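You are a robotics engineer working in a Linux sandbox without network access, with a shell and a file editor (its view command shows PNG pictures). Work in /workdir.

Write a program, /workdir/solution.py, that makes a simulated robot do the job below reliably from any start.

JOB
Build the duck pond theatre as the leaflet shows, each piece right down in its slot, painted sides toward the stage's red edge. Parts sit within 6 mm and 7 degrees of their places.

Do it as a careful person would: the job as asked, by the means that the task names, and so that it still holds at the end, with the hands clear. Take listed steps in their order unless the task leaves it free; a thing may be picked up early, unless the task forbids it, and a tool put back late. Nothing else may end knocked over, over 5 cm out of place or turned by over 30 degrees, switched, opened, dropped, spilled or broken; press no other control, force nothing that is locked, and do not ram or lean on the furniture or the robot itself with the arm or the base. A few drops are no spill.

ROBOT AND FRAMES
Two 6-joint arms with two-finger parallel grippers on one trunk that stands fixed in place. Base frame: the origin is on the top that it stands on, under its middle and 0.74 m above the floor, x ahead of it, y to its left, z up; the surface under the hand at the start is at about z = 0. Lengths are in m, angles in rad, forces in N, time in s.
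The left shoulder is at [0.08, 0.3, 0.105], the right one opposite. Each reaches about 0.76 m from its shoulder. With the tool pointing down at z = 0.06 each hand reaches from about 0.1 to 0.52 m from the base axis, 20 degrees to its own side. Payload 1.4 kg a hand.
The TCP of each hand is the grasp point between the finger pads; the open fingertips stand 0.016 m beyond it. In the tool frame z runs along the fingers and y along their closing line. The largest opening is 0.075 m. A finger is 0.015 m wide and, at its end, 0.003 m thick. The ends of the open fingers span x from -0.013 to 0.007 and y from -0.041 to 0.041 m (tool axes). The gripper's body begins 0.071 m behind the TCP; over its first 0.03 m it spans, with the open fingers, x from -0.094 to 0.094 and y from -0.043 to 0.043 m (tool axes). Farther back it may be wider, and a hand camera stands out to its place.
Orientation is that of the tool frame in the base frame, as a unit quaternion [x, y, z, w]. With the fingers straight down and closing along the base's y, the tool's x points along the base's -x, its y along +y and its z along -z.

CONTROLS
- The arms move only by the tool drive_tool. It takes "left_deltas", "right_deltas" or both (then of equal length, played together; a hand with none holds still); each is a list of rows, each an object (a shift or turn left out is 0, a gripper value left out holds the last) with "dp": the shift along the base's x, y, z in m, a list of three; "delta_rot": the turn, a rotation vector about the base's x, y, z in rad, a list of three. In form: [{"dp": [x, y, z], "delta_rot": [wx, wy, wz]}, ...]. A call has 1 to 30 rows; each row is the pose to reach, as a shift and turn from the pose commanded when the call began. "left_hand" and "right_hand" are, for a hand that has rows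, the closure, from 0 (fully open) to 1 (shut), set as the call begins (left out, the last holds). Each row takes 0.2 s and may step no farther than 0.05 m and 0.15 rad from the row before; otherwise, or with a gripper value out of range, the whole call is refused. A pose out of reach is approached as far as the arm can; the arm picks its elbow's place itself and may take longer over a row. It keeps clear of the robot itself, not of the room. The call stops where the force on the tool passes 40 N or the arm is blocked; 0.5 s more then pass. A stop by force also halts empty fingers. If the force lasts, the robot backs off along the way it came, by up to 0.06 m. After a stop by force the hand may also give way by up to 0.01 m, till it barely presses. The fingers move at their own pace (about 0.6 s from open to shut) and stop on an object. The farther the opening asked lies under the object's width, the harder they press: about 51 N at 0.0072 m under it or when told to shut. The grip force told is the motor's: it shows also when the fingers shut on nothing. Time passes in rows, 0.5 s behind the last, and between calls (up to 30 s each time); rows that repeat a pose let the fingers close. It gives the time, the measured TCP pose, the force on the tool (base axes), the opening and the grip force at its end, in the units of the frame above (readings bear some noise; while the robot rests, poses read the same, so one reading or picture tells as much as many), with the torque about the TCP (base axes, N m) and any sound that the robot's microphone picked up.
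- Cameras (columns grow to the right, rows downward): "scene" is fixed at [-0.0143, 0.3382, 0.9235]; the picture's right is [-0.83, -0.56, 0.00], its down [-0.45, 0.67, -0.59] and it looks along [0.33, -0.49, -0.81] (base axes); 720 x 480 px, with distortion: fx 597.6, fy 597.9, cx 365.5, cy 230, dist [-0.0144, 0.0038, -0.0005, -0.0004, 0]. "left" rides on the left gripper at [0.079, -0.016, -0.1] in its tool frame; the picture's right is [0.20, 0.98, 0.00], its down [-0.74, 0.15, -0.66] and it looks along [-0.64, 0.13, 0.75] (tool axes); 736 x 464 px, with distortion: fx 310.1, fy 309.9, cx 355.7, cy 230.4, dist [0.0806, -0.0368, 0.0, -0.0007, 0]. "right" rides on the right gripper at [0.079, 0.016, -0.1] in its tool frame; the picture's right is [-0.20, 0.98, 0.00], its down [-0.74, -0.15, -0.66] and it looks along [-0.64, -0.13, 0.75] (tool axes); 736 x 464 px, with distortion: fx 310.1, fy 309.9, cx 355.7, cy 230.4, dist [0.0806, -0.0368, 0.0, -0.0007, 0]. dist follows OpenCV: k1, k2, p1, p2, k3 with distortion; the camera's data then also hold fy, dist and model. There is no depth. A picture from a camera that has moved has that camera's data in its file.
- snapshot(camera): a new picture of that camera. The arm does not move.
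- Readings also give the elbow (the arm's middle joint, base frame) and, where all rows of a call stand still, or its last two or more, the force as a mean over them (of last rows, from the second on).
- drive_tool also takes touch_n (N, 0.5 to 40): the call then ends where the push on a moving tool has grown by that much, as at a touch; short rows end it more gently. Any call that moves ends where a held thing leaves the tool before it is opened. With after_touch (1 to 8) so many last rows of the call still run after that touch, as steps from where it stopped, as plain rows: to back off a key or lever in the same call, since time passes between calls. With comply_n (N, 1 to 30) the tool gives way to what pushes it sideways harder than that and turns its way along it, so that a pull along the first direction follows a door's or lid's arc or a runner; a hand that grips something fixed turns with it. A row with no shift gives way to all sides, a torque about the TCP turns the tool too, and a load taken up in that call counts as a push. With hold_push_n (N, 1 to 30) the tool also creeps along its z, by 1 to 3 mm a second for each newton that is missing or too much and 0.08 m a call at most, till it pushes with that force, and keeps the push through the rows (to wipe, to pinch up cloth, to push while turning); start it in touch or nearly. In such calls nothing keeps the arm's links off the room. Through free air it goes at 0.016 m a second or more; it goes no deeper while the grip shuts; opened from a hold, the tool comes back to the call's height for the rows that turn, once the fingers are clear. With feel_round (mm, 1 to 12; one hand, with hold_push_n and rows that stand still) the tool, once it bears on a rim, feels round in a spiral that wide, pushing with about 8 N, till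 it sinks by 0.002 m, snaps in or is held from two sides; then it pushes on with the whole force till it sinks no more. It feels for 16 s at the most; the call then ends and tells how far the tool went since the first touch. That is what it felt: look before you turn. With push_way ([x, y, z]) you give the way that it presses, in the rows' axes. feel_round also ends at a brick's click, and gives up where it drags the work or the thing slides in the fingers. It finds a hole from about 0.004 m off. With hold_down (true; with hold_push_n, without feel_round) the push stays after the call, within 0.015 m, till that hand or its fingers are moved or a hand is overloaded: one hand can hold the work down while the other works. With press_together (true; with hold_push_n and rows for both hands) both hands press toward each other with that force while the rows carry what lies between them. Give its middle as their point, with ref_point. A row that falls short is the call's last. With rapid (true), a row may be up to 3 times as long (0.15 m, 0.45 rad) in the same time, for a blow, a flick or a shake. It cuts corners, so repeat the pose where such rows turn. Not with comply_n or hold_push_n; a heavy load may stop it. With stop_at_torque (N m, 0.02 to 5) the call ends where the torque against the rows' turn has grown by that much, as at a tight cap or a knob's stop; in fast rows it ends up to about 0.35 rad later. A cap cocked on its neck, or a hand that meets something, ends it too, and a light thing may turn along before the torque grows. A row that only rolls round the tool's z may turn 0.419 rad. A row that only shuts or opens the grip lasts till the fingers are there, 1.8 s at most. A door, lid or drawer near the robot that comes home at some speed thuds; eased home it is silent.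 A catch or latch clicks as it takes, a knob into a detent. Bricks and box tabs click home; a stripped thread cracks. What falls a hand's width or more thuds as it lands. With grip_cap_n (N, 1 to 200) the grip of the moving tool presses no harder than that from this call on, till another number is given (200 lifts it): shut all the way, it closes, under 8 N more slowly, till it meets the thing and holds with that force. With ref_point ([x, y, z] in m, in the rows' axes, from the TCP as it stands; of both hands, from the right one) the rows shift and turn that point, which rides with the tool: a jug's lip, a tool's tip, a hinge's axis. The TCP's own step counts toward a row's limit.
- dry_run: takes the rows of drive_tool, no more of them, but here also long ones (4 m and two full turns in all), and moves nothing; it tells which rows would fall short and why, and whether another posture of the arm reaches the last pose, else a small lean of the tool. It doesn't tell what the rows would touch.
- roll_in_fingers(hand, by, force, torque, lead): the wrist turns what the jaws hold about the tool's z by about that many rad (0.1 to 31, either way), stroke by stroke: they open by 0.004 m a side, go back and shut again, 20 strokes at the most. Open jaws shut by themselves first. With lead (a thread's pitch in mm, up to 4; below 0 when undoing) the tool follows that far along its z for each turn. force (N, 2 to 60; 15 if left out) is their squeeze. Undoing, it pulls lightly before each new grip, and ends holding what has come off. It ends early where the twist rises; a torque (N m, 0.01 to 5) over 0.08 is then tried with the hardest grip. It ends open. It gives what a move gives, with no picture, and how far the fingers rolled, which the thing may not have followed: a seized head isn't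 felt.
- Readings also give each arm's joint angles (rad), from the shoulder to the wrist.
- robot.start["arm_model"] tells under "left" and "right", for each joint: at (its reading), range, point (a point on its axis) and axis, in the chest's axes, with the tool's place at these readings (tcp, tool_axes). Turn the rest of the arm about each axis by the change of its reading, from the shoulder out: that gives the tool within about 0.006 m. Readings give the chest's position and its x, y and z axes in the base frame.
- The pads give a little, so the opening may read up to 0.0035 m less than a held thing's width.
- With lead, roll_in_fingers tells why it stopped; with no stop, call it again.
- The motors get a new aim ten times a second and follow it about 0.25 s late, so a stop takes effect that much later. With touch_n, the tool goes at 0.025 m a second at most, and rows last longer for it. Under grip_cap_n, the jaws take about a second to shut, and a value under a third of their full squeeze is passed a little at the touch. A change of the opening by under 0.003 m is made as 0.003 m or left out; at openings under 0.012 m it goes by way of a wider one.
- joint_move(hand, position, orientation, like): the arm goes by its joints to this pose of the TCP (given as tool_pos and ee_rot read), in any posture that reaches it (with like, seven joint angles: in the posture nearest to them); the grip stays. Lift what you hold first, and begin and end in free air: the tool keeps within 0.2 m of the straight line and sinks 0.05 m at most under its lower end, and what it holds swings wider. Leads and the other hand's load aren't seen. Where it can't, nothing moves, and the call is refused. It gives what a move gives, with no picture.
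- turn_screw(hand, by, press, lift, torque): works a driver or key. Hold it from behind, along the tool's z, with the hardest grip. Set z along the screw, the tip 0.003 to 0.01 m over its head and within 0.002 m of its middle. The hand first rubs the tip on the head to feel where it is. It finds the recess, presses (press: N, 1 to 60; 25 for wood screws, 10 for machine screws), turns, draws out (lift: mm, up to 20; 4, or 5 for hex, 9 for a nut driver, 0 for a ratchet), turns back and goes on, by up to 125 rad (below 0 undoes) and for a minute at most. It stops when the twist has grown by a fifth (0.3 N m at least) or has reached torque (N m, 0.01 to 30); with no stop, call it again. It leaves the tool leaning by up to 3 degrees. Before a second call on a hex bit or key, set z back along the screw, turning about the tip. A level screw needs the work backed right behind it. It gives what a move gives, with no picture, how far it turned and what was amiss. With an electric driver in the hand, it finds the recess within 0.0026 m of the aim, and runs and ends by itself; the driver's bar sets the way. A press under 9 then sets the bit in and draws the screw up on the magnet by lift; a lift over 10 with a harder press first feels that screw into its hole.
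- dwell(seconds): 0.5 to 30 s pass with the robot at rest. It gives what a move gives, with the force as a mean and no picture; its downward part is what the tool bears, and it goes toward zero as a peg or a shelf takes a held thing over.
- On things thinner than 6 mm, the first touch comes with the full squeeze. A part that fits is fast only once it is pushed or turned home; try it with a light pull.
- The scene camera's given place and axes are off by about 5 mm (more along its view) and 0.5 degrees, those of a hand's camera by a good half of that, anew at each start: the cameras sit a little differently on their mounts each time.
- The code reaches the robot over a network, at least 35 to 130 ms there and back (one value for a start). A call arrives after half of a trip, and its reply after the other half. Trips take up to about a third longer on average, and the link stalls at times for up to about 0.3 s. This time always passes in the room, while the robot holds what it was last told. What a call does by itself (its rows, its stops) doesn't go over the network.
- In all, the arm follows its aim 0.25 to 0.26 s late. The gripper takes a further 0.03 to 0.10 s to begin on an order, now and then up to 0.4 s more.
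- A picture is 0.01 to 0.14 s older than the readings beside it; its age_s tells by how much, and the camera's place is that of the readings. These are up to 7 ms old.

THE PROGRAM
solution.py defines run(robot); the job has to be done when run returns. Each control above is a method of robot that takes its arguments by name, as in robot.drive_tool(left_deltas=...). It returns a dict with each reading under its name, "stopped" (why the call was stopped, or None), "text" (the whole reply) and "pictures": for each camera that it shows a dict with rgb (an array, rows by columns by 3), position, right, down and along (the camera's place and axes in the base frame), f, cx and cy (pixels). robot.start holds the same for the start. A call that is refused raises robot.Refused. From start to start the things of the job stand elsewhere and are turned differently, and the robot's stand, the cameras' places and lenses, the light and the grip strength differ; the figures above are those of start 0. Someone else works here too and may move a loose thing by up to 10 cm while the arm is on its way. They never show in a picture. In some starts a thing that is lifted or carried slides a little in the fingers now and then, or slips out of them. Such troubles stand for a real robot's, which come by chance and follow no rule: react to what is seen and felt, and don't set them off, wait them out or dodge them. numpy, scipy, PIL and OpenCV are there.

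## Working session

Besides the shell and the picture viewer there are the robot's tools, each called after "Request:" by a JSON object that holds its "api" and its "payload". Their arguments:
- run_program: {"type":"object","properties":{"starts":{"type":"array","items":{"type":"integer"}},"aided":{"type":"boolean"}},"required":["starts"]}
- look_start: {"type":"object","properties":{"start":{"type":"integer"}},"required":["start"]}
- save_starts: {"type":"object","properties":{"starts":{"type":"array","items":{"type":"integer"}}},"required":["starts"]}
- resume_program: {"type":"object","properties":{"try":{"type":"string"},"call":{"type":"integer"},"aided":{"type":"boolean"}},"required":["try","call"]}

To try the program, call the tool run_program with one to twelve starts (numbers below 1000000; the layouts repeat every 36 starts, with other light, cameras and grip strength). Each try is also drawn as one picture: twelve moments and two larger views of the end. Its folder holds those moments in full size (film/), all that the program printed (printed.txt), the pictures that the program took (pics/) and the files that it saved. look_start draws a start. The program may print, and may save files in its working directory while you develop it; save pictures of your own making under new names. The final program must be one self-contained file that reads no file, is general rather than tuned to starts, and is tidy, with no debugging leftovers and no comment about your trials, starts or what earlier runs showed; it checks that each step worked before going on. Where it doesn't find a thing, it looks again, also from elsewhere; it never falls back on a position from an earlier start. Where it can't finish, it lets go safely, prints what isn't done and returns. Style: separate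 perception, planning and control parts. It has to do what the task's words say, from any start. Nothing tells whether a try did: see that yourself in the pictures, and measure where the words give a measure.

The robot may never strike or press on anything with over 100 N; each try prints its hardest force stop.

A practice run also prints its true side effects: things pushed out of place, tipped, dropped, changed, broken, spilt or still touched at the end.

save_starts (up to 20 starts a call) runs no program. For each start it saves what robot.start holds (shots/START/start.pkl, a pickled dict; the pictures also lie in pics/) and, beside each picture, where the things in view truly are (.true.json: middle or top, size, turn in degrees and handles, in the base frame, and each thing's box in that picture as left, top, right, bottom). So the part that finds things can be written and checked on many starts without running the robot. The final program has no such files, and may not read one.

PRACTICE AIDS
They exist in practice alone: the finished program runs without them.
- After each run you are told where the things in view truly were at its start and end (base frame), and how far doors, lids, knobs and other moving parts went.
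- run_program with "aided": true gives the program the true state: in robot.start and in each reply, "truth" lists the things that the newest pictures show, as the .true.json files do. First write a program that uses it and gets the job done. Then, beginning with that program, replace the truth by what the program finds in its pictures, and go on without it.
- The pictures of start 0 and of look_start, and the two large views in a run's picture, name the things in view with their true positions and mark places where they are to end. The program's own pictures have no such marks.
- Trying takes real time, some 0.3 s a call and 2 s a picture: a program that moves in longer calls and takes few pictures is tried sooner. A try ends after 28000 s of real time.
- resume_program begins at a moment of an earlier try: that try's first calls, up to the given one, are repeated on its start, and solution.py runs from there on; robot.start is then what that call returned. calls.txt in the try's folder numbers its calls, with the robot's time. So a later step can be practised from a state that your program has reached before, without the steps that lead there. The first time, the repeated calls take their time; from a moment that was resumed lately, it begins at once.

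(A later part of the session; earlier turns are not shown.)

```bash
cd /workdir; wc -l src/*.py dev/*.py | tail -100; cat src/p0_head.py src/p1_geometry.py
```

```text
    21 src/p0_head.py
   264 src/p1_geometry.py
   172 src/p2_kit.py
   130 src/p3_robot.py
   275 src/p4_edges.py
   132 src/p4b_finder.py
   153 src/p5_belief.py
   329 src/p6_eyes.py
   409 src/p7_plan.py
   165 src/p8_control.py
   404 src/p9_job.py
  2476 dev/_all.py
    92 dev/arm.py
    22 dev/ba.py
    62 dev/coll.py
    22 dev/crop.py
   266 dev/e1.py
   322 dev/e2.py
    31 dev/e3.py
    25 dev/e4.py
    22 dev/e5.py
   111 dev/e6.py
     4 dev/ed.py
    30 dev/fake.py
    14 dev/geo.py
    38 dev/kin.py
    30 dev/lag.py
    40 dev/lib.py
    12 dev/mont.py
    59 dev/mosaic.py
    44 dev/reach.py
    72 dev/rig.py
    27 dev/room.py
     6 dev/show.py
     7 dev/sol_full.py
     7 dev/t1.py
    21 dev/t10.py
    24 dev/t11.py
    21 dev/t12.py
    11 dev/t13.py
     8 dev/t14.py
    29 dev/t2.py
     3 dev/t20.py
     6 dev/t21.py
     5 dev/t22.py
    22 dev/t23.py
    41 dev/t24.py
    10 dev/t25.py
    20 dev/t26.py
    21 dev/t27.py
    24 dev/t3.py
     8 dev/t30.py
    13 dev/t31.py
    15 dev/t32.py
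    27 dev/t33.py
    12 dev/t34.py
    35 dev/t35.py
    32 dev/t4.py
    17 dev/t40.py
    16 dev/t41.py
    17 dev/t42.py
    46 dev/t5.py
    22 dev/t50.py
    20 dev/t51.py
    15 dev/t6.py
    18 dev/t60.py
    15 dev/t61.py
    15 dev/t62.py
    22 dev/t63.py
    25 dev/t64.py
    49 dev/t7.py
    21 dev/t8.py
    10 dev/t9.py
    13 dev/tabs.py
    46 dev/views.py
    30 dev/vis.py
  7120 total
"""Builds the duck pond theatre with two arms, guided by the hand cameras.

Parts: geometry, the kit's model, the robot's model, perception, planning, control, the job.
Lengths are in metres unless a table says millimetres; poses are 4 x 4 matrices.
"""
import collections
import contextlib
import functools
import itertools

import cv2
import numpy as np
from scipy.linalg import block_diag
from scipy.ndimage import minimum_filter1d
from scipy.spatial.distance import cdist
from scipy.spatial.transform import Rotation

MM = 0.001
UP = np.array([0, 0, 1.0])
SIDE_LIGHT = 0.68
HANDS = ("left", "right")
# ======================================================================================
# Geometry
# ======================================================================================


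def turn(vector):
    return cv2.Rodrigues(np.asarray(vector, float))[0]


def turn_vector(matrix):
    m = matrix
    sines = np.array([m[2, 1] - m[1, 2], m[0, 2] - m[2, 0], m[1, 0] - m[0, 1]]) / 2
    sine, cosine = np.linalg.norm(sines), (m[0, 0] + m[1, 1] + m[2, 2] - 1) / 2
    if cosine < -0.9:
        return Rotation.from_matrix(m[:3, :3]).as_rotvec()
    return sines * (np.arctan2(sine, cosine) / sine if sine > 1e-12 else 1)


def about(axis, angle):
    """Rotations about one of the three axes, for one angle or an array of them."""
    matrix = np.zeros(np.shape(angle) + (3, 3))
    i, j = (axis + 1) % 3, (axis + 2) % 3
    matrix[..., axis, axis] = 1
    matrix[..., i, i] = matrix[..., j, j] = np.cos(angle)
    matrix[..., j, i] = np.sin(angle)
    matrix[..., i, j] = -matrix[..., j, i]
    return matrix


def pose(position=(0, 0, 0), rotation=np.eye(3)):
    matrix = np.zeros(np.broadcast_shapes(np.shape(position)[:-1], np.shape(rotation)[:-2]) + (4, 4))
    matrix[..., :3, :3], matrix[..., :3, 3], matrix[..., 3, 3] = rotation, position, 1
    return matrix


def inverse(frame):
    back = np.swapaxes(frame[..., :3, :3], -1, -2)
    return pose(-(back @ frame[..., :3, 3:])[..., 0], back)


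def carry(frame, points):
    """The points of a frame (or of each of a stack of frames) in outer axes."""
    shift = frame[..., None, :3, 3] if frame.ndim > 2 else frame[:3, 3]
    return np.asarray(points, float) @ np.swapaxes(frame[..., :3, :3], -1, -2) + shift


def nudged(frame, step):
    """The frame shifted by step[:3] and turned about its own origin by step[3:], in outer axes."""
    return pose(frame[:3, 3] + step[:3], turn(step[3:6]) @ frame[:3, :3])


def shifted(frame, shift):
    return pose(frame[..., :3, 3] + shift, frame[..., :3, :3])


def difference(frame, reference):
    """The step that nudges reference into frame."""
    return np.r_[frame[:3, 3] - reference[:3, 3], turn_vector(frame[:3, :3] @ reference[:3, :3].T)]


def swung(covariance, arm):
    """The covariance of a frame's step, given that of a pivot from which it lies at this offset."""
    lever = np.eye(6)
    lever[:3, 3:] = np.cross(arm, np.eye(3))
    return lever @ covariance @ lever.T


def spread(*deviations):
    return np.diag(np.square(np.hstack(deviations).astype(float)))


def unit(v):
    return v / np.maximum(np.linalg.norm(v, axis=-1, keepdims=True), 1e-12)


def rectangle(u0, u1, v0, v1):
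    return [(u0, v0), (u1, v0), (u1, v1), (u0, v1)]


def ellipse(u, v, width, height=None):
    height = height or width
    angles = np.linspace(0, 2 * np.pi, int(10 * np.sqrt(max(width, height))), endpoint=False)
    return np.c_[u + width * np.cos(angles), v + height * np.sin(angles)]


def star(u, v, outer, inner, tips, first):
    angles = np.radians(first) + np.arange(2 * tips) * np.pi / tips
    return np.tile([outer, inner], tips)[:, None] * np.c_[np.cos(angles), np.sin(angles)] + (u, v)


def merged(outlines, within=rectangle(-150, 150, 0, 150)):
    """The outline of several overlapping ones, cut to a rectangle."""
    fine = 16
    low = np.maximum(np.vstack(outlines).min(0), np.min(within, 0))
    high = np.minimum(np.vstack(outlines).max(0), np.max(within, 0))
    image = np.zeros(np.rint((high - low) * fine).astype(int)[::-1] + 1, np.uint8)
    for outline in outlines:
        cv2.fillPoly(image, [np.rint((np.array(outline) - low) * fine).astype(np.int32)], 1)
    contour = max(cv2.findContours(image, cv2.RETR_EXTERNAL, cv2.CHAIN_APPROX_SIMPLE)[0], key=cv2.contourArea)
    return cv2.approxPolyDP(contour, 0.1 * fine, True)[:, 0] / fine + low


def sampled(lines, spacing):
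    """Points along straight lines, the lines' directions, and two normals for each: those of the facets that meet
    in a line which shows only as a silhouette, or that of the face which a line is painted on."""
    points, directions, facets = [], [], []
    for a, b, *normals in lines:
        count = max(1, int(np.linalg.norm(b - a) / spacing))
        points.append(a + (b - a) * ((np.arange(count) + 0.5) / count)[:, None])
        directions.append(np.tile(unit(b - a), (count, 1)))
        facets.append(np.tile(normals or np.zeros((2, 3)), (count, 1, 1)))
    return np.vstack(points), np.vstack(directions), np.vstack(facets)


def lit(normals, up):
    """The share of a colour that faces show, in light from above."""
    return (SIDE_LIGHT + (1 - SIDE_LIGHT) * (normals @ up))[:, None]


class Wedge:
    """A solid of one colour between two level rectangles, each given as z, x from and to, y from and to (mm)."""

    def __init__(self, first, second, colour):
        self.corners = np.array([[(x, y, z) for x, y in rectangle(*box)] for z, *box in (first, second)]) * MM
        a, b = self.corners
        normals = unit(np.r_[np.cross(np.roll(a, -1, 0) - a, b - a), [(0, 0, 1), (0, 0, 1)]])
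        anchors = np.r_[a, a[:1], b[:1]]
        self.normals = normals * np.sign((normals * (anchors - self.corners.mean((0, 1)))).sum(1))[:, None]
        self.levels = (self.normals * anchors).sum(1)
        self.colour = np.array(colour, float)

    def distance(self, points):
        return (points @ self.normals.T - self.levels).max(-1)

    def cast(self, origin, rays, shrink, up):
        slopes = rays @ self.normals.T
        steps = (self.levels - shrink - self.normals @ origin) / np.where(np.abs(slopes) < 1e-9, 1e-9, slopes)
        entries = np.where(slopes <= -1e-9, steps, 0)
        hit = np.flatnonzero(entries.max(1) < np.where(slopes > -1e-9, steps, np.inf).min(1))
        return hit, entries[hit].max(1), self.colour * lit(self.normals[entries[hit].argmax(1)], up)

    def edges(self, spacing):
        a, b = self.corners
        return sampled([*zip(a, np.roll(a, 1, 0)), *zip(b, np.roll(b, 1, 0)), *zip(a, b)], spacing)


class Prism:
    """An outline (mm) drawn out along one axis, with paint on one of its two faces.

    Upright prisms have their outline in y and z and their paint toward -x; flat ones have it in x and y
    and their paint on top. The odd colour is that of an upright one's back, or of a flat one's side toward -x.
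    A decal is an outline with a colour.
    """
    CELL = 0.25 * MM
    BORDER = 40

    def __init__(self, outline, depth, paint, side, odd=None, decals=(), flat=False):
        self.outline = np.array(outline, float) * MM
        if cv2.contourArea(np.float32(outline), True) < 0:
            self.outline = self.outline[::-1]
        ways = unit(np.roll(self.outline, -1, 0) - self.outline)
        self.normals = np.c_[ways[:, 1], -ways[:, 0], np.zeros(len(ways))]
        self.axes = [0, 1, 2] if flat else [1, 2, 0]
        self.low = np.r_[self.outline.min(0), depth[0] * MM]
        self.high = np.r_[self.outline.max(0), depth[1] * MM]
        self.flat = flat
        self.is_box = len(outline) == 4
        self.decals = [np.array(shape, float) * MM for shape, _ in decals]
        self.colours = np.array([side, side if odd is None else odd, paint] + [c for _, c in decals], float)
        self.cell = max(self.CELL, (self.high - self.low)[:2].max() / 1100)
        self.corner = self.low[:2] - self.BORDER * self.cell
        size = np.ceil((self.high[:2] - self.corner) / self.cell).astype(int) + self.BORDER
        inside = self._filled(np.zeros(size[::-1], np.uint8), self.outline, 1)
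        self.field = self.cell * (cv2.distanceTransform(1 - inside, cv2.DIST_L2, 5)
                                  - cv2.distanceTransform(inside, cv2.DIST_L2, 5) + inside)
        self.painting = np.full(size[::-1], 2, np.uint8)
        for index, shape in enumerate(self.decals):
            self._filled(self.painting, shape, 3 + index)

    def _filled(self, image, shape, value):
        return cv2.fillPoly(image, [np.round((shape - self.corner) / self.cell * 16).astype(np.int32)], value, shift=4)

    def _cells(self, points):
        cells = np.rint((points[..., :2] - self.corner) / self.cell).astype(int)
        return np.clip(cells[..., 1], 0, self.field.shape[0] - 1), np.clip(cells[..., 0], 0, self.field.shape[1] - 1)

    def _outer(self, local):
        points = np.empty_like(local)
        points[..., self.axes] = local
        return points

    def distance(self, points):
        local = points[..., self.axes]
        beyond = np.maximum(self.low - local, local - self.high)
        across = np.hypot(np.maximum(beyond[..., 0], 0), np.maximum(beyond[..., 1], 0))
        across = np.where(across > 0, across, beyond[..., :2].max(-1))
        if not self.is_box:
            across = np.maximum(across, self.field[self._cells(local)])
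        along = beyond[..., 2]
        return np.hypot(np.maximum(across, 0), np.maximum(along, 0)) + np.minimum(np.maximum(across, along), 0)

    def cast(self, origin, rays, shrink, up):
        """Which rays hit, how far out, and the colour there."""
        origin, rays = origin[self.axes], rays[:, self.axes]
        rays = np.where(np.abs(rays) < 1e-9, 1e-9, rays)
        first, second = (self.low + shrink - origin) / rays, (self.high - shrink - origin) / rays
        entries = np.minimum(first, second)
        hit = np.flatnonzero(np.maximum(entries.max(1), 0) < np.maximum(first, second).min(1))
        if len(hit) == 0:
            return hit, np.zeros(0), np.zeros((0, 3))
        rays, enter, leave = rays[hit], entries[hit, 2], np.maximum(first, second)[hit, 2]
        face = (enter > 0) & (self.field[self._cells(origin + enter[:, None] * rays)] <= -shrink)
        face &= entries[hit].argmax(1) == 2
        corners = self.outline - shrink * unit(self.normals + np.roll(self.normals, 1, 0))[:, :2] - origin[:2]
        sides = rays[:, :2] @ (corners[:, ::-1] * (1, -1)).T
        slopes = rays @ self.normals.T
        steps = (corners * self.normals[:, :2]).sum(1) / np.minimum(slopes, -1e-9)
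        crossing = (sides * np.roll(sides, -1, 1) <= 0) & (slopes < 0) & (steps > 0)
        steps = np.where(crossing & (steps >= enter[:, None] - 1e-4) & (steps <= leave[:, None]), steps, np.inf)
        near = np.where(face, enter, steps.min(1))
        kept = np.isfinite(near)
        face, rays, near, facet = face[kept], rays[kept], near[kept], steps[kept].argmin(1)
        painted = face & ((rays[:, 2] < 0) == self.flat)
        odd = self.normals[facet, 0] < -0.5 if self.flat else face
        colours = self.colours[np.where(painted, self.painting[self._cells(origin + near[:, None] * rays)], odd.astype(int))]
        light = lit(np.where(face[:, None], -np.sign(rays) * (0, 0, 1), self.normals[facet]), up[self.axes])
        return hit[kept], near, colours * (1 if self.flat else light / np.where(face[:, None], SIDE_LIGHT, 1))

    def edges(self, spacing):
        """Points on the edges and the decals' borders."""
        painted = (self.high[2],) if self.flat else (self.low[2], (0, 0, -1), (0, 0, 0))
        loops = [(self.outline, self.low[2]), (self.outline, self.high[2])] + [(decal, *painted) for decal in self.decals]
        lines = [(np.r_[a, w], np.r_[b, w], *normals) for loop, w, *normals in loops for a, b in zip(loop, np.roll(loop, -1, 0))]
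        across = [(np.r_[corner, self.low[2]], np.r_[corner, self.high[2]]) + ((a, b) if a @ b > 0.8 else ())
                  for corner, a, b in zip(self.outline, self.normals, np.roll(self.normals, 1, 0))]
        parts = zip(sampled(lines, spacing), sampled(across, spacing if self.flat else spacing / 2))
        return [self._outer(np.vstack(part)) for part in parts]


class Shape:
    """A rigid thing made of prisms and wedges. Its handle is the prism by whose faces it is pinched."""
    SPACING = 1.5 * MM

    def __init__(self, solids, handle=None):
        self.solids, self.handle = solids, handle or solids[0]
        edges = [solid.edges(self.SPACING) for solid in solids]
        self.points, self.directions, self.facets = map(np.vstack, zip(*edges))
        self.boxes = [(points.min(0), points.max(0)) for points, _, _ in edges]
        self.rank = (np.arange(len(self.points)) * 0.6180339887) % 1
        self.low, self.high = self.points.min(0), self.points.max(0)

    def some(self, count):
        """So many points on its edges."""
        return self.points[self.rank < count / len(self.rank)]

    def distance(self, points):
        return np.min([solid.distance(points) for solid in self.solids], axis=0)


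class Body:
    """A shape at a pose in the board's frame."""

    def __init__(self, shape, frame):
        self.shape, self.pose = shape, frame
```

```bash
cd /workdir; cat src/p2_kit.py src/p3_robot.py
```

```text
# ======================================================================================
# The kit. All in mm. The board's frame: origin on the table under the stage's middle, x toward the back.
# A piece's frame: origin where its shoulder meets the middle of its tab, painted face toward -x.
# ======================================================================================

TABLE, WALL, DARK = (225, 195, 135), (205, 192, 175), (70, 70, 66)
MAT, WOOD, WOOD_SIDE = (85, 128, 115), (232, 208, 150), (135, 118, 80)
WHITE, HOLE, CARD_EDGE, CARD_BACK = (235, 235, 225), (70, 62, 48), (205, 205, 195), (120, 118, 105)
GRASS, POND, BANK, RED, YELLOW = (170, 225, 110), (155, 215, 250), (220, 160, 100), (175, 50, 45), (215, 170, 30)
BROWN, ORANGE = (110, 72, 42), (228, 112, 38)
TABLE_REACH = np.array([450, 650])
MAT_TOP, RACK_TOP, STAGE_TOP, TAB_DEPTH = 9, 24, 29, 13
SLOT_WIDTH, PILLAR_HEIGHT, NOTCH_DEPTH, HOOK_LENGTH = 4.4, 128, 8, 15.5
SLOT_PLAY = 0.06  # rad that a card can lean either way in its slot
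LEAFLET_LEAN = np.radians(28)


def tab(length, root=0, end=-TAB_DEPTH):
    half, knee = length / 2, end + 3 * np.sign(root - end)
    full, tip = (-2, 2, -half, half), (-0.7, 0.7, 1.3 - half, half - 1.3)
    return [Wedge((root, *full), (knee, *full), CARD_EDGE), Wedge((knee, *full), (end, *tip), CARD_EDGE)]


def card(outline, paint, decals, tab_length):
    return Shape([Prism(outline, (-2, 2), paint, CARD_EDGE, CARD_BACK, decals)] + tab(tab_length))


def sky_shape():
    outline = [(105, 0), (105, 140), (-42, 140), (-42, 132), (-62, 132), (-62, 140), (-105, 140), (-105, 0)]
    cloud = merged([ellipse(0, 20, 22, 7.5), ellipse(6, 26, 10, 8), ellipse(-8, 25, 8.5, 6)]) - (0, 20)
    return card(outline, (150, 205, 235), [(cloud + (57, 112), WHITE), (cloud + (1, 96), WHITE)], 100)


def hill_shape():
    light, dark, frame = ellipse(49.5, 0, 89.5, 76), ellipse(-50, 0, 94, 58), rectangle(-103, 103, 0, 90)
    dots = [(ellipse(y, z, 2), WHITE) for y, z in ((48, 62), (30, 58), (12, 50), (2, 38), (-14, 42), (-32, 47))]
    return card(merged([light, dark], frame), (120, 185, 80), [(merged([dark], frame), (85, 155, 65))] + dots, 76)


def tree_shape(crown_colour, dot_colour):
    trunk = [(17.4, 0), (7, 13), (6, 62), (-6, 62), (-7, 13), (-17.4, 0)]
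    crown = [ellipse(14.5, 70, 17.2), ellipse(-14.5, 70, 17.2), ellipse(0, 88, 21.8)]
    dots = [(ellipse(y, z, 2.7), dot_colour) for y, z in ((9, 98), (-8, 96), (6, 84), (18, 70), (-2, 68), (-17, 73))]
    return card(merged([trunk] + crown), BROWN, [(merged(crown), crown_colour)] + dots, 28)


def wave_shape(crests, height, paint, tab_length):
    top = np.c_[11.0 * np.arange(-crests + 1, crests), height - 5 * (np.arange(2 * crests - 1) % 2)]
    foam = np.r_[top - (0, 4.8), top[::-1] - (0, 7.0)]
    return card(np.r_[top, [(top[-1, 0], 0), (top[0, 0], 0)]], paint, [(foam, (190, 210, 215))], tab_length)


def duck_shape(scale, tab_length):
    head, beak = ellipse(13.5, 41.9, 14.2), ellipse(29, 40.5, 9.2, 3.9)
    outline = merged([ellipse(-0.9, 14.3, 27.7, 18.5), head, beak, [(-18.7, 27), (-34, 37), (-27.7, 13), (-18.7, 13)]])
    decals = [(merged([beak], rectangle(27.2, 45, 0, 60)), ORANGE), (ellipse(-5.2, 16, 14.7, 8.2), (180, 125, 20)),
              (ellipse(16.6, 45.3, 5.1), WHITE), (ellipse(17.9, 45, 2.6), DARK)]
    return card(outline * scale, YELLOW, [(shape * scale, colour) for shape, colour in decals], tab_length)


def reed_shape():
    heads = [ellipse(10, 35, 4.1, 9), ellipse(-10, 35, 4.1, 9), ellipse(0, 49, 4.1, 9)]
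    stalks = [[(12.8, 0), (14.6, 25.8), (-14.6, 25.8), (-12.8, 0)], rectangle(-3.2, 3.2, 20, 44), rectangle(8, 12, 20, 30),
              rectangle(-12, -8, 20, 30)]
    return card(merged(stalks + heads), (62, 130, 58), [(head, BROWN) for head in heads], 13)


def sun_shape():
    """Its origin is where its hook rests on an edge. It is pinched by its face and its hook."""
    disc = Prism(star(0, 0, 21, 17.2, 12, 15), (-5.4, -2.4), ORANGE, CARD_EDGE, CARD_BACK, [(ellipse(0, 0, 14.6), (240, 200, 25))])
    hook = [Wedge((0, -2.4, 5.4, -9, 9), (12, -2.4, 5.4, -9, 9), CARD_EDGE),
            Wedge((0, 2.4, 5.4, -9, 9), (-12.5, 2.4, 5.4, -9, 9), CARD_EDGE),
            Wedge((-12.5, 2.4, 5.4, -9, 9), (-HOOK_LENGTH, 3.4, 4.4, -9, 9), CARD_EDGE)]
    return Shape([disc] + hook, Prism(rectangle(-9, 9, -12.5, 12), (-5.4, 5.4), ORANGE, CARD_EDGE))


def pillar_shape():
    bands = [(rectangle(-18, 18, 0, 5), YELLOW), (rectangle(-18, 18, 44, 50), YELLOW)]
    shaft = Prism(rectangle(-18, 18, 0, PILLAR_HEIGHT), (-5, 5), RED, CARD_EDGE, CARD_BACK, bands)
    return Shape([shaft] + tab(22) + tab(22, PILLAR_HEIGHT, PILLAR_HEIGHT + 10))


def arch_shape():
    """Its origin is the middle of its underside."""
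    y = np.linspace(-128, 128, 25)
    outline = np.r_[np.c_[y, 39.3 - 13 * (y / 128) ** 2], [(128, 0), (-128, 0)]]
    stars = [(star(y, 18.7, r, 0.45 * r, 5, 90), YELLOW) for y, r in ((0, 11), (45, 9), (-45, 9), (90, 7), (-90, 7))]
    return Shape([Prism(outline, (-6.5, 6.5), RED, CARD_EDGE, CARD_BACK, [(rectangle(-128, 128, 0, 4), YELLOW)] + stars)])


class Part:
    """A part of the kit: its place in the racks, its seat in the theatre, and half the span of its tabs.

    Its gate is the height over the seat at which it may first catch, and it passes there best at an offset in x.
    It goes in leaning forward by so many rad, and so many more for each mm of height, to spare the wrist or a neighbour.
    """

    def __init__(self, name, shape, rack, seat, span, gate=TAB_DEPTH, offset=0, rests_on=(), lean=(0, 0)):
        self.name, self.shape, self.rests_on, self.lean = name, shape, rests_on, lean
        self.rack, self.seat = pose(np.r_[rack, RACK_TOP][:3] * MM), pose(np.r_[seat, STAGE_TOP][:3] * MM)
        self.span, self.gate, self.offset = span * MM, gate * MM, offset * MM
        self.hangs, self.stands = len(rests_on) == 1, len(rests_on) == 2

    def way_in(self, height, offset=0.0):
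        """Its pose at this height on the way in, in the frame of its seat."""
        lean = self.lean[0] + self.lean[1] * np.clip(height / MM - NOTCH_DEPTH, 0, 22)
        return pose((offset, 0, 0), about(1, -lean)) @ pose((0, 0, height))


def kit_list():
    """In the leaflet's order."""
    duckling, reed, pillar = duck_shape(0.583, 18), reed_shape(), pillar_shape()
    return [
        Part("sky", sky_shape(), (182, 267), (82, 0), 50, lean=(0.05, 0)),
        Part("sun", sun_shape(), (-81, 267, 59), (82, -52, STAGE_TOP + 132), 9, 23, -1.8, ["sky"], (0.05, 0.005)),
        Part("hill", hill_shape(), (182, -267), (54, 0), 38, lean=(0.05, 0)),
        Part("apple tree", tree_shape((50, 125, 58), (190, 55, 45)), (112, 322), (26, 66), 14),
        Part("cherry tree", tree_shape((215, 150, 175), WHITE), (112, 212), (26, -66), 14),
        Part("long wave", wave_shape(9, 30, (45, 88, 145), 58), (112, -267), (-2, 0), 29, lean=(0.05, 0)),
        Part("mother duck", duck_shape(1, 30), (42, 318.7), (-30, 42), 15),
        Part("first duckling", duckling, (42, 204.4), (-30, -16), 9),
        Part("second duckling", duckling, (42, -205.6), (-30, -60), 9),
        Part("left reed", reed, (42, -275), (-58, 76), 6.5),
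        Part("right reed", reed, (42, -340), (-58, -76), 6.5),
        Part("short wave", wave_shape(6, 17, (48, 130, 130), 44), (-23, 267), (-58, 0), 22),
        Part("left pillar", pillar, (-23, -222), (-84, 108), 11),
        Part("right pillar", pillar, (-23, -312), (-84, -108), 11),
        Part("arch", arch_shape(), (162, 0, MAT_TOP), (-84, 0, STAGE_TOP + PILLAR_HEIGHT), 108, 10, 0, ["left pillar", "right pillar"]),
    ]


def stage_shape(kit):
    slots = [(*part.seat[:2, 3] / MM, 2 * part.span / MM + 1) for part in kit if not part.rests_on]
    decals = [(rectangle(12, 98, -130, 130), GRASS), (rectangle(-98, -70, -130, 130), BANK)]
    for rim, colour in ((1.4, WHITE), (0, HOLE)):
        half = SLOT_WIDTH / 2 + rim
        decals += [(rectangle(x - half, x + half, y - size / 2 - rim, y + size / 2 + rim), colour) for x, y, size in slots]
    return Shape([Prism(rectangle(-98.5, 98, -130, 130), (MAT_TOP, STAGE_TOP), POND, (110, 95, 65), (140, 48, 42), decals, True)])


def board_shape():
    """The mat, the racks and the sun's holder."""
    blocks = [rectangle(x - 11, x + 11, y - 95, y + 95) for x in (182, 112, 42, -23) for y in (267, -267)]
    blocks.append(rectangle(-96, -66, 237, 297))
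    holder = Wedge((RACK_TOP, -83, -79, 251, 283), (59, -83, -79, 251, 283), CARD_EDGE)
    return Shape([Prism(rectangle(-113, 207, -380, 380), (0, MAT_TOP), MAT, (170, 145, 100), flat=True), holder]
                 + [Prism(block, (MAT_TOP, RACK_TOP), WOOD, WOOD_SIDE, flat=True) for block in blocks])


def leaflet_shape():
    """With the boldest patches of its print."""
    green, blue = (65, 110, 40), (70, 110, 140)
    patches = [(rectangle(-197, -105.5, 50.5, 81.5), green), (rectangle(-197, -105.5, 21, 50.5), blue),
               (rectangle(-197, -105.5, 10, 21), BROWN), ([(177, 244), (104, 229), (113, 213), (186, 228)], green),
               ([(-1, 226), (-76, 211.5), (-76, 187.5), (-1, 187.5)], (125, 150, 165))]
    return Shape([Prism(rectangle(-210, 210, 0, 305), (0, 2), (195, 200, 195), WHITE, decals=patches)])


def room_shape(leaflet_reach):
    """What the arms keep away from besides the kit: the table, the walls, the shelves and, as long as the leaflet
    is not found, all the room that it may take."""
    blocks = [((-900, 900, -1200, 1200), (-100, 0)), ((440, 700, -1200, 1200), (0, 1000)),
              ((-900, 700, -900, -635), (0, 1000)), ((130, 700, 580, 1500), (0, 1000))]
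    leaflet = Wedge((0, 225, 500, -330, 310), (280, 365, 500, -330, 310), WALL)
    return Shape([Wedge((low, *box), (high, *box), WALL) for box, (low, high) in blocks] + [leaflet] * leaflet_reach)


def trunk_shape():
    """The robot's mast, its head and its shoulders, in its base frame."""
    blocks = [((-65, 65, -65, 65), (0, 800)), ((-50, 250, -70, 70), (580, 780))]
    blocks += [((5, 115, y - 55, y + 55), (0, 150)) for y in (300, -300)]
    return Shape([Wedge((low, *box), (high, *box), DARK) for box, (low, high) in blocks])
# ======================================================================================
# The robot: kinematics and shape
# ======================================================================================

WIDEST_GAP = 0.075
# Sections of a finger in the tool's frame (mm): z, x from and to, inner and outer face beyond half the gap.
FINGER = np.array([(16, -4.4, 6.1, 0, 3), (4, -15.6, 6.1, 0, 5), (-5.7, -23.7, 6.1, 0.3, 6.5), (-49.6, -65.5, 6.6, 3.6, 22.9)])
FINGER_SHAPES = {side: Shape([Wedge(*np.multiply(pair, (1, 1, 1, side, side)), DARK) for pair in zip(FINGER, FINGER[1:])])
                 for side in (1, -1)}


def finger_balls():
    """Balls (x, y, z, radius in mm) that fill a finger, with smaller ones along the rim of its heel."""
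    balls = []
    for z in (14.5, 10, 4, -3, -11, -21, -33, -45):
        back, front, inner, outer = (np.interp(-z, -FINGER[:, 0], FINGER[:, k]) for k in range(1, 5))
        radius = (outer - inner) / 2
        for x in np.linspace(back + 0.7 * radius, front - 0.7 * radius, int((front - back) / max(1.7 * radius, 5)) + 1):
            balls.append((x, inner + radius, z, radius))
    balls += [(x, 19.5, -56.5, 5.5) for x in np.linspace(-88, 3, 11)] + [(x, 9, -56.5, 6) for x in (-87, -77, -67, 2)]
    balls += [(x, np.interp(-z, (30, 51), (13, 21)), z, 3.5) for x, z in
              ((-45, -32), (-51, -37), (-57, -42), (-65, -46), (-73, -50), (-81, -52), (4, -33), (4, -42), (4, -50))]
    return np.array(balls)


PAD = np.array([(x, 0, z) for z, back in ((14.5, -5), (10, -9), (5, -14), (0, -17)) for x in np.linspace(back, 5, 4)]) * MM
PINCH = PAD.mean(0)


class Chain:
    """One arm as built. Joint angles come as arrays of six, or stacks of them."""
    LOW = np.array([-2.583, -1.536, 0.035, -1.536, 0.035, -2.059])
    HIGH = np.array([3.019, 2.059, 3.054, 1.536, 3.107, 2.059])
    SHOULDER, UPPER, FORE, WRIST = 0.02, 0.264, np.array([0.245, 0, 0.06]), 0.074
    TOOL = np.array([0.044, 0, 0.1662])
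    FLANGE = about(1, np.pi / 2)
    MASSES = np.array([0.9, 0.9, 0.45, 0.4, 0.7])

    def __init__(self, hand):
        self.side = 1 if hand == "right" else -1
        self.foot = np.array([0.06, -0.3 * self.side, 0.105])
        lens = np.array([79, 16.5 * self.side, -100])
        across, along = unit(np.array([[-0.203 * self.side, 0.979, 0], [-0.643, -0.133 * self.side, 0.754]]))
        self.mount = pose(lens * MM, Rotation.from_matrix(np.c_[across, np.cross(along, across), along]).as_matrix())
        camera = lens + (8, 2 * self.side, -9)
        rigid = [(x, *ring) for x in np.linspace(-89, 2, 9) for side in (1, -1) for ring in ((38 * side, -77, 6), (30 * side, -67, 5.5))]
        rigid += [(x, y, -70, 8) for x in (-86, 0) for y in (-20, -7, 7, 20)]
        rigid += [(x, y, -85, 14) for x in np.linspace(-80, -7, 4) for y in np.linspace(-29, 29, 4)]
        rigid += [(-44, 0, z, 34) for z in (-115, -140, -165)] + [(-85, 0, -108, 20), (*camera, 20)]
        rigid += [(*spot, 8) for spot in np.linspace(camera, (-20, 0, -135), 8)[1:-1]]
        finger = finger_balls()
        self.hand = np.vstack([finger, finger * (1, -1, 1, 1), rigid]) * MM
        self.sliding = np.r_[np.ones(len(finger)), -np.ones(len(finger)), np.zeros(len(rigid))]
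        self.radii = np.r_[self.hand[:, 3], [0.04] * 2, [0.042] * 7, [0.042] * 6]
        self.berth = self.radii + np.r_[np.where(self.sliding, 0.002, 0.008), [0.015] * 15]

    def frames(self, q):
        """The tool's pose, a point on each joint's axis, and the axes."""
        q = np.moveaxis(np.asarray(q, float), -1, 0)
        turret = about(2, self.side * q[0])
        upper, fore = turret @ about(1, q[1]), turret @ about(1, q[1] + q[2] - np.pi / 2)
        wrist = fore @ about(1, q[3])
        head = wrist @ about(2, self.side * (np.pi / 2 - q[4]))
        tool = head @ about(0, self.side * q[5]) @ self.FLANGE
        links = [0 * turret[..., 0], self.SHOULDER * turret[..., 0], self.UPPER * upper[..., 2], fore @ self.FORE,
                 self.WRIST * wrist[..., 0], 0 * turret[..., 0]]
        points = self.foot + np.cumsum(np.stack(links, -2), -2)
        axes = [self.side * turret[..., 2]] + [turret[..., 1]] * 3 + [-self.side * wrist[..., 2], self.side * head[..., 0]]
        return pose(points[..., 5, :] + tool @ self.TOOL, tool), points, np.stack(axes, -2)

    def tool(self, q):
        return self.frames(q)[0]

    def rates(self, q):
        """How the tool shifts and turns with each joint."""
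        tool, points, axes = self.frames(q)
        return np.r_[np.cross(axes, tool[:3, 3] - points).T, axes.T]

    def solve(self, tool):
        """The joint angles for a pose of the tool; not a number where the arm is too short."""
        wrist = tool[..., :3, 3] - tool[..., :3, :3] @ self.TOOL - self.foot
        yaw = np.arctan2(wrist[..., 1], wrist[..., 0])
        head = about(2, -yaw) @ tool[..., :3, :3] @ self.FLANGE.T
        swing = np.arcsin(np.clip(head[..., 1, 0], -1, 1))
        pitch = np.arctan2(-head[..., 0, 0], -head[..., 2, 0]) + np.pi / 2
        rest = about(2, -swing) @ about(1, -pitch) @ head
        out = np.hypot(wrist[..., 0], wrist[..., 1]) - self.SHOULDER - self.WRIST * np.cos(pitch)
        up = wrist[..., 2] + self.WRIST * np.sin(pitch)
        fore = np.linalg.norm(self.FORE)
        cosine = (out ** 2 + up ** 2 - self.UPPER ** 2 - fore ** 2) / (2 * self.UPPER * fore)
        bend = np.arccos(np.where(np.abs(cosine) < 1, cosine, np.nan))
        shoulder = np.arctan2(out, up) - np.arctan2(fore * np.sin(bend), self.UPPER + fore * np.cos(bend))
        elbow = bend + np.arctan2(self.FORE[2], self.FORE[0])
        return np.stack([self.side * yaw, shoulder, elbow, pitch - shoulder - elbow + np.pi / 2, np.pi / 2 - self.side * swing,
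                         self.side * np.arctan2(rest[..., 2, 1], rest[..., 1, 1])], -1)

    def margin(self, q):
        """How far the joints are from their limits, and the arm from a straight elbow or a wrist over the shoulder."""
        fore = q[..., 1] + q[..., 2]
        out = (self.SHOULDER + self.UPPER * np.sin(q[..., 1]) + self.FORE[0] * np.sin(fore) - self.FORE[2] * np.cos(fore)
               + self.WRIST * np.sin(fore + q[..., 3]))
        least = np.min([np.minimum(q - self.LOW, self.HIGH - q).min(-1), 0.35 * (q[..., 2] - 0.3),
                        0.5 * (np.sin(q[..., 4]) - 0.15), 2 * (out - 0.04)], axis=0)
        return np.nan_to_num(least, nan=-1)

    def load(self, q):
        """The torques of the arm's weight about its joints."""
        tool, points, axes = self.frames(q)
        centres = np.concatenate([(points[..., 1:5, :] + points[..., 2:, :]) / 2, carry(tool, [(-0.04, 0, -0.11)])], -2)
        carried = np.triu(np.ones((6, 6)))[:, 1:] * self.MASSES * 9.81
        moments = carried @ centres - carried.sum(1)[:, None] * points
        return moments[..., 0] * axes[..., 1] - moments[..., 1] * axes[..., 0]

    def hand_balls(self, gap):
        return self.hand[:, :3] + np.outer(self.sliding, (0, gap / 2, 0))

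    def balls(self, q, gap):
        """The centres of balls that fill the hand, the wrist (2), the forearm (7) and the upper arm (6)."""
        tool, points, axes = self.frames(q)
        shoulder, elbow, wrist, head = (points[..., k:k + 1, :] for k in range(1, 5))
        return np.concatenate([carry(tool, self.hand_balls(gap)), head, head - 0.045 * self.side * axes[..., 4:5, :],
                               wrist + (elbow - wrist) * np.linspace(0, 1, 7)[:, None],
                               elbow + (shoulder - elbow) * np.linspace(0, 1, 7)[1:, None]], -2)


CHAINS = {hand: Chain(hand) for hand in HANDS}


def finger_bodies(tool, gap):
    return [Body(FINGER_SHAPES[side], tool @ pose((0, side * gap / 2, 0))) for side in (1, -1)]
```

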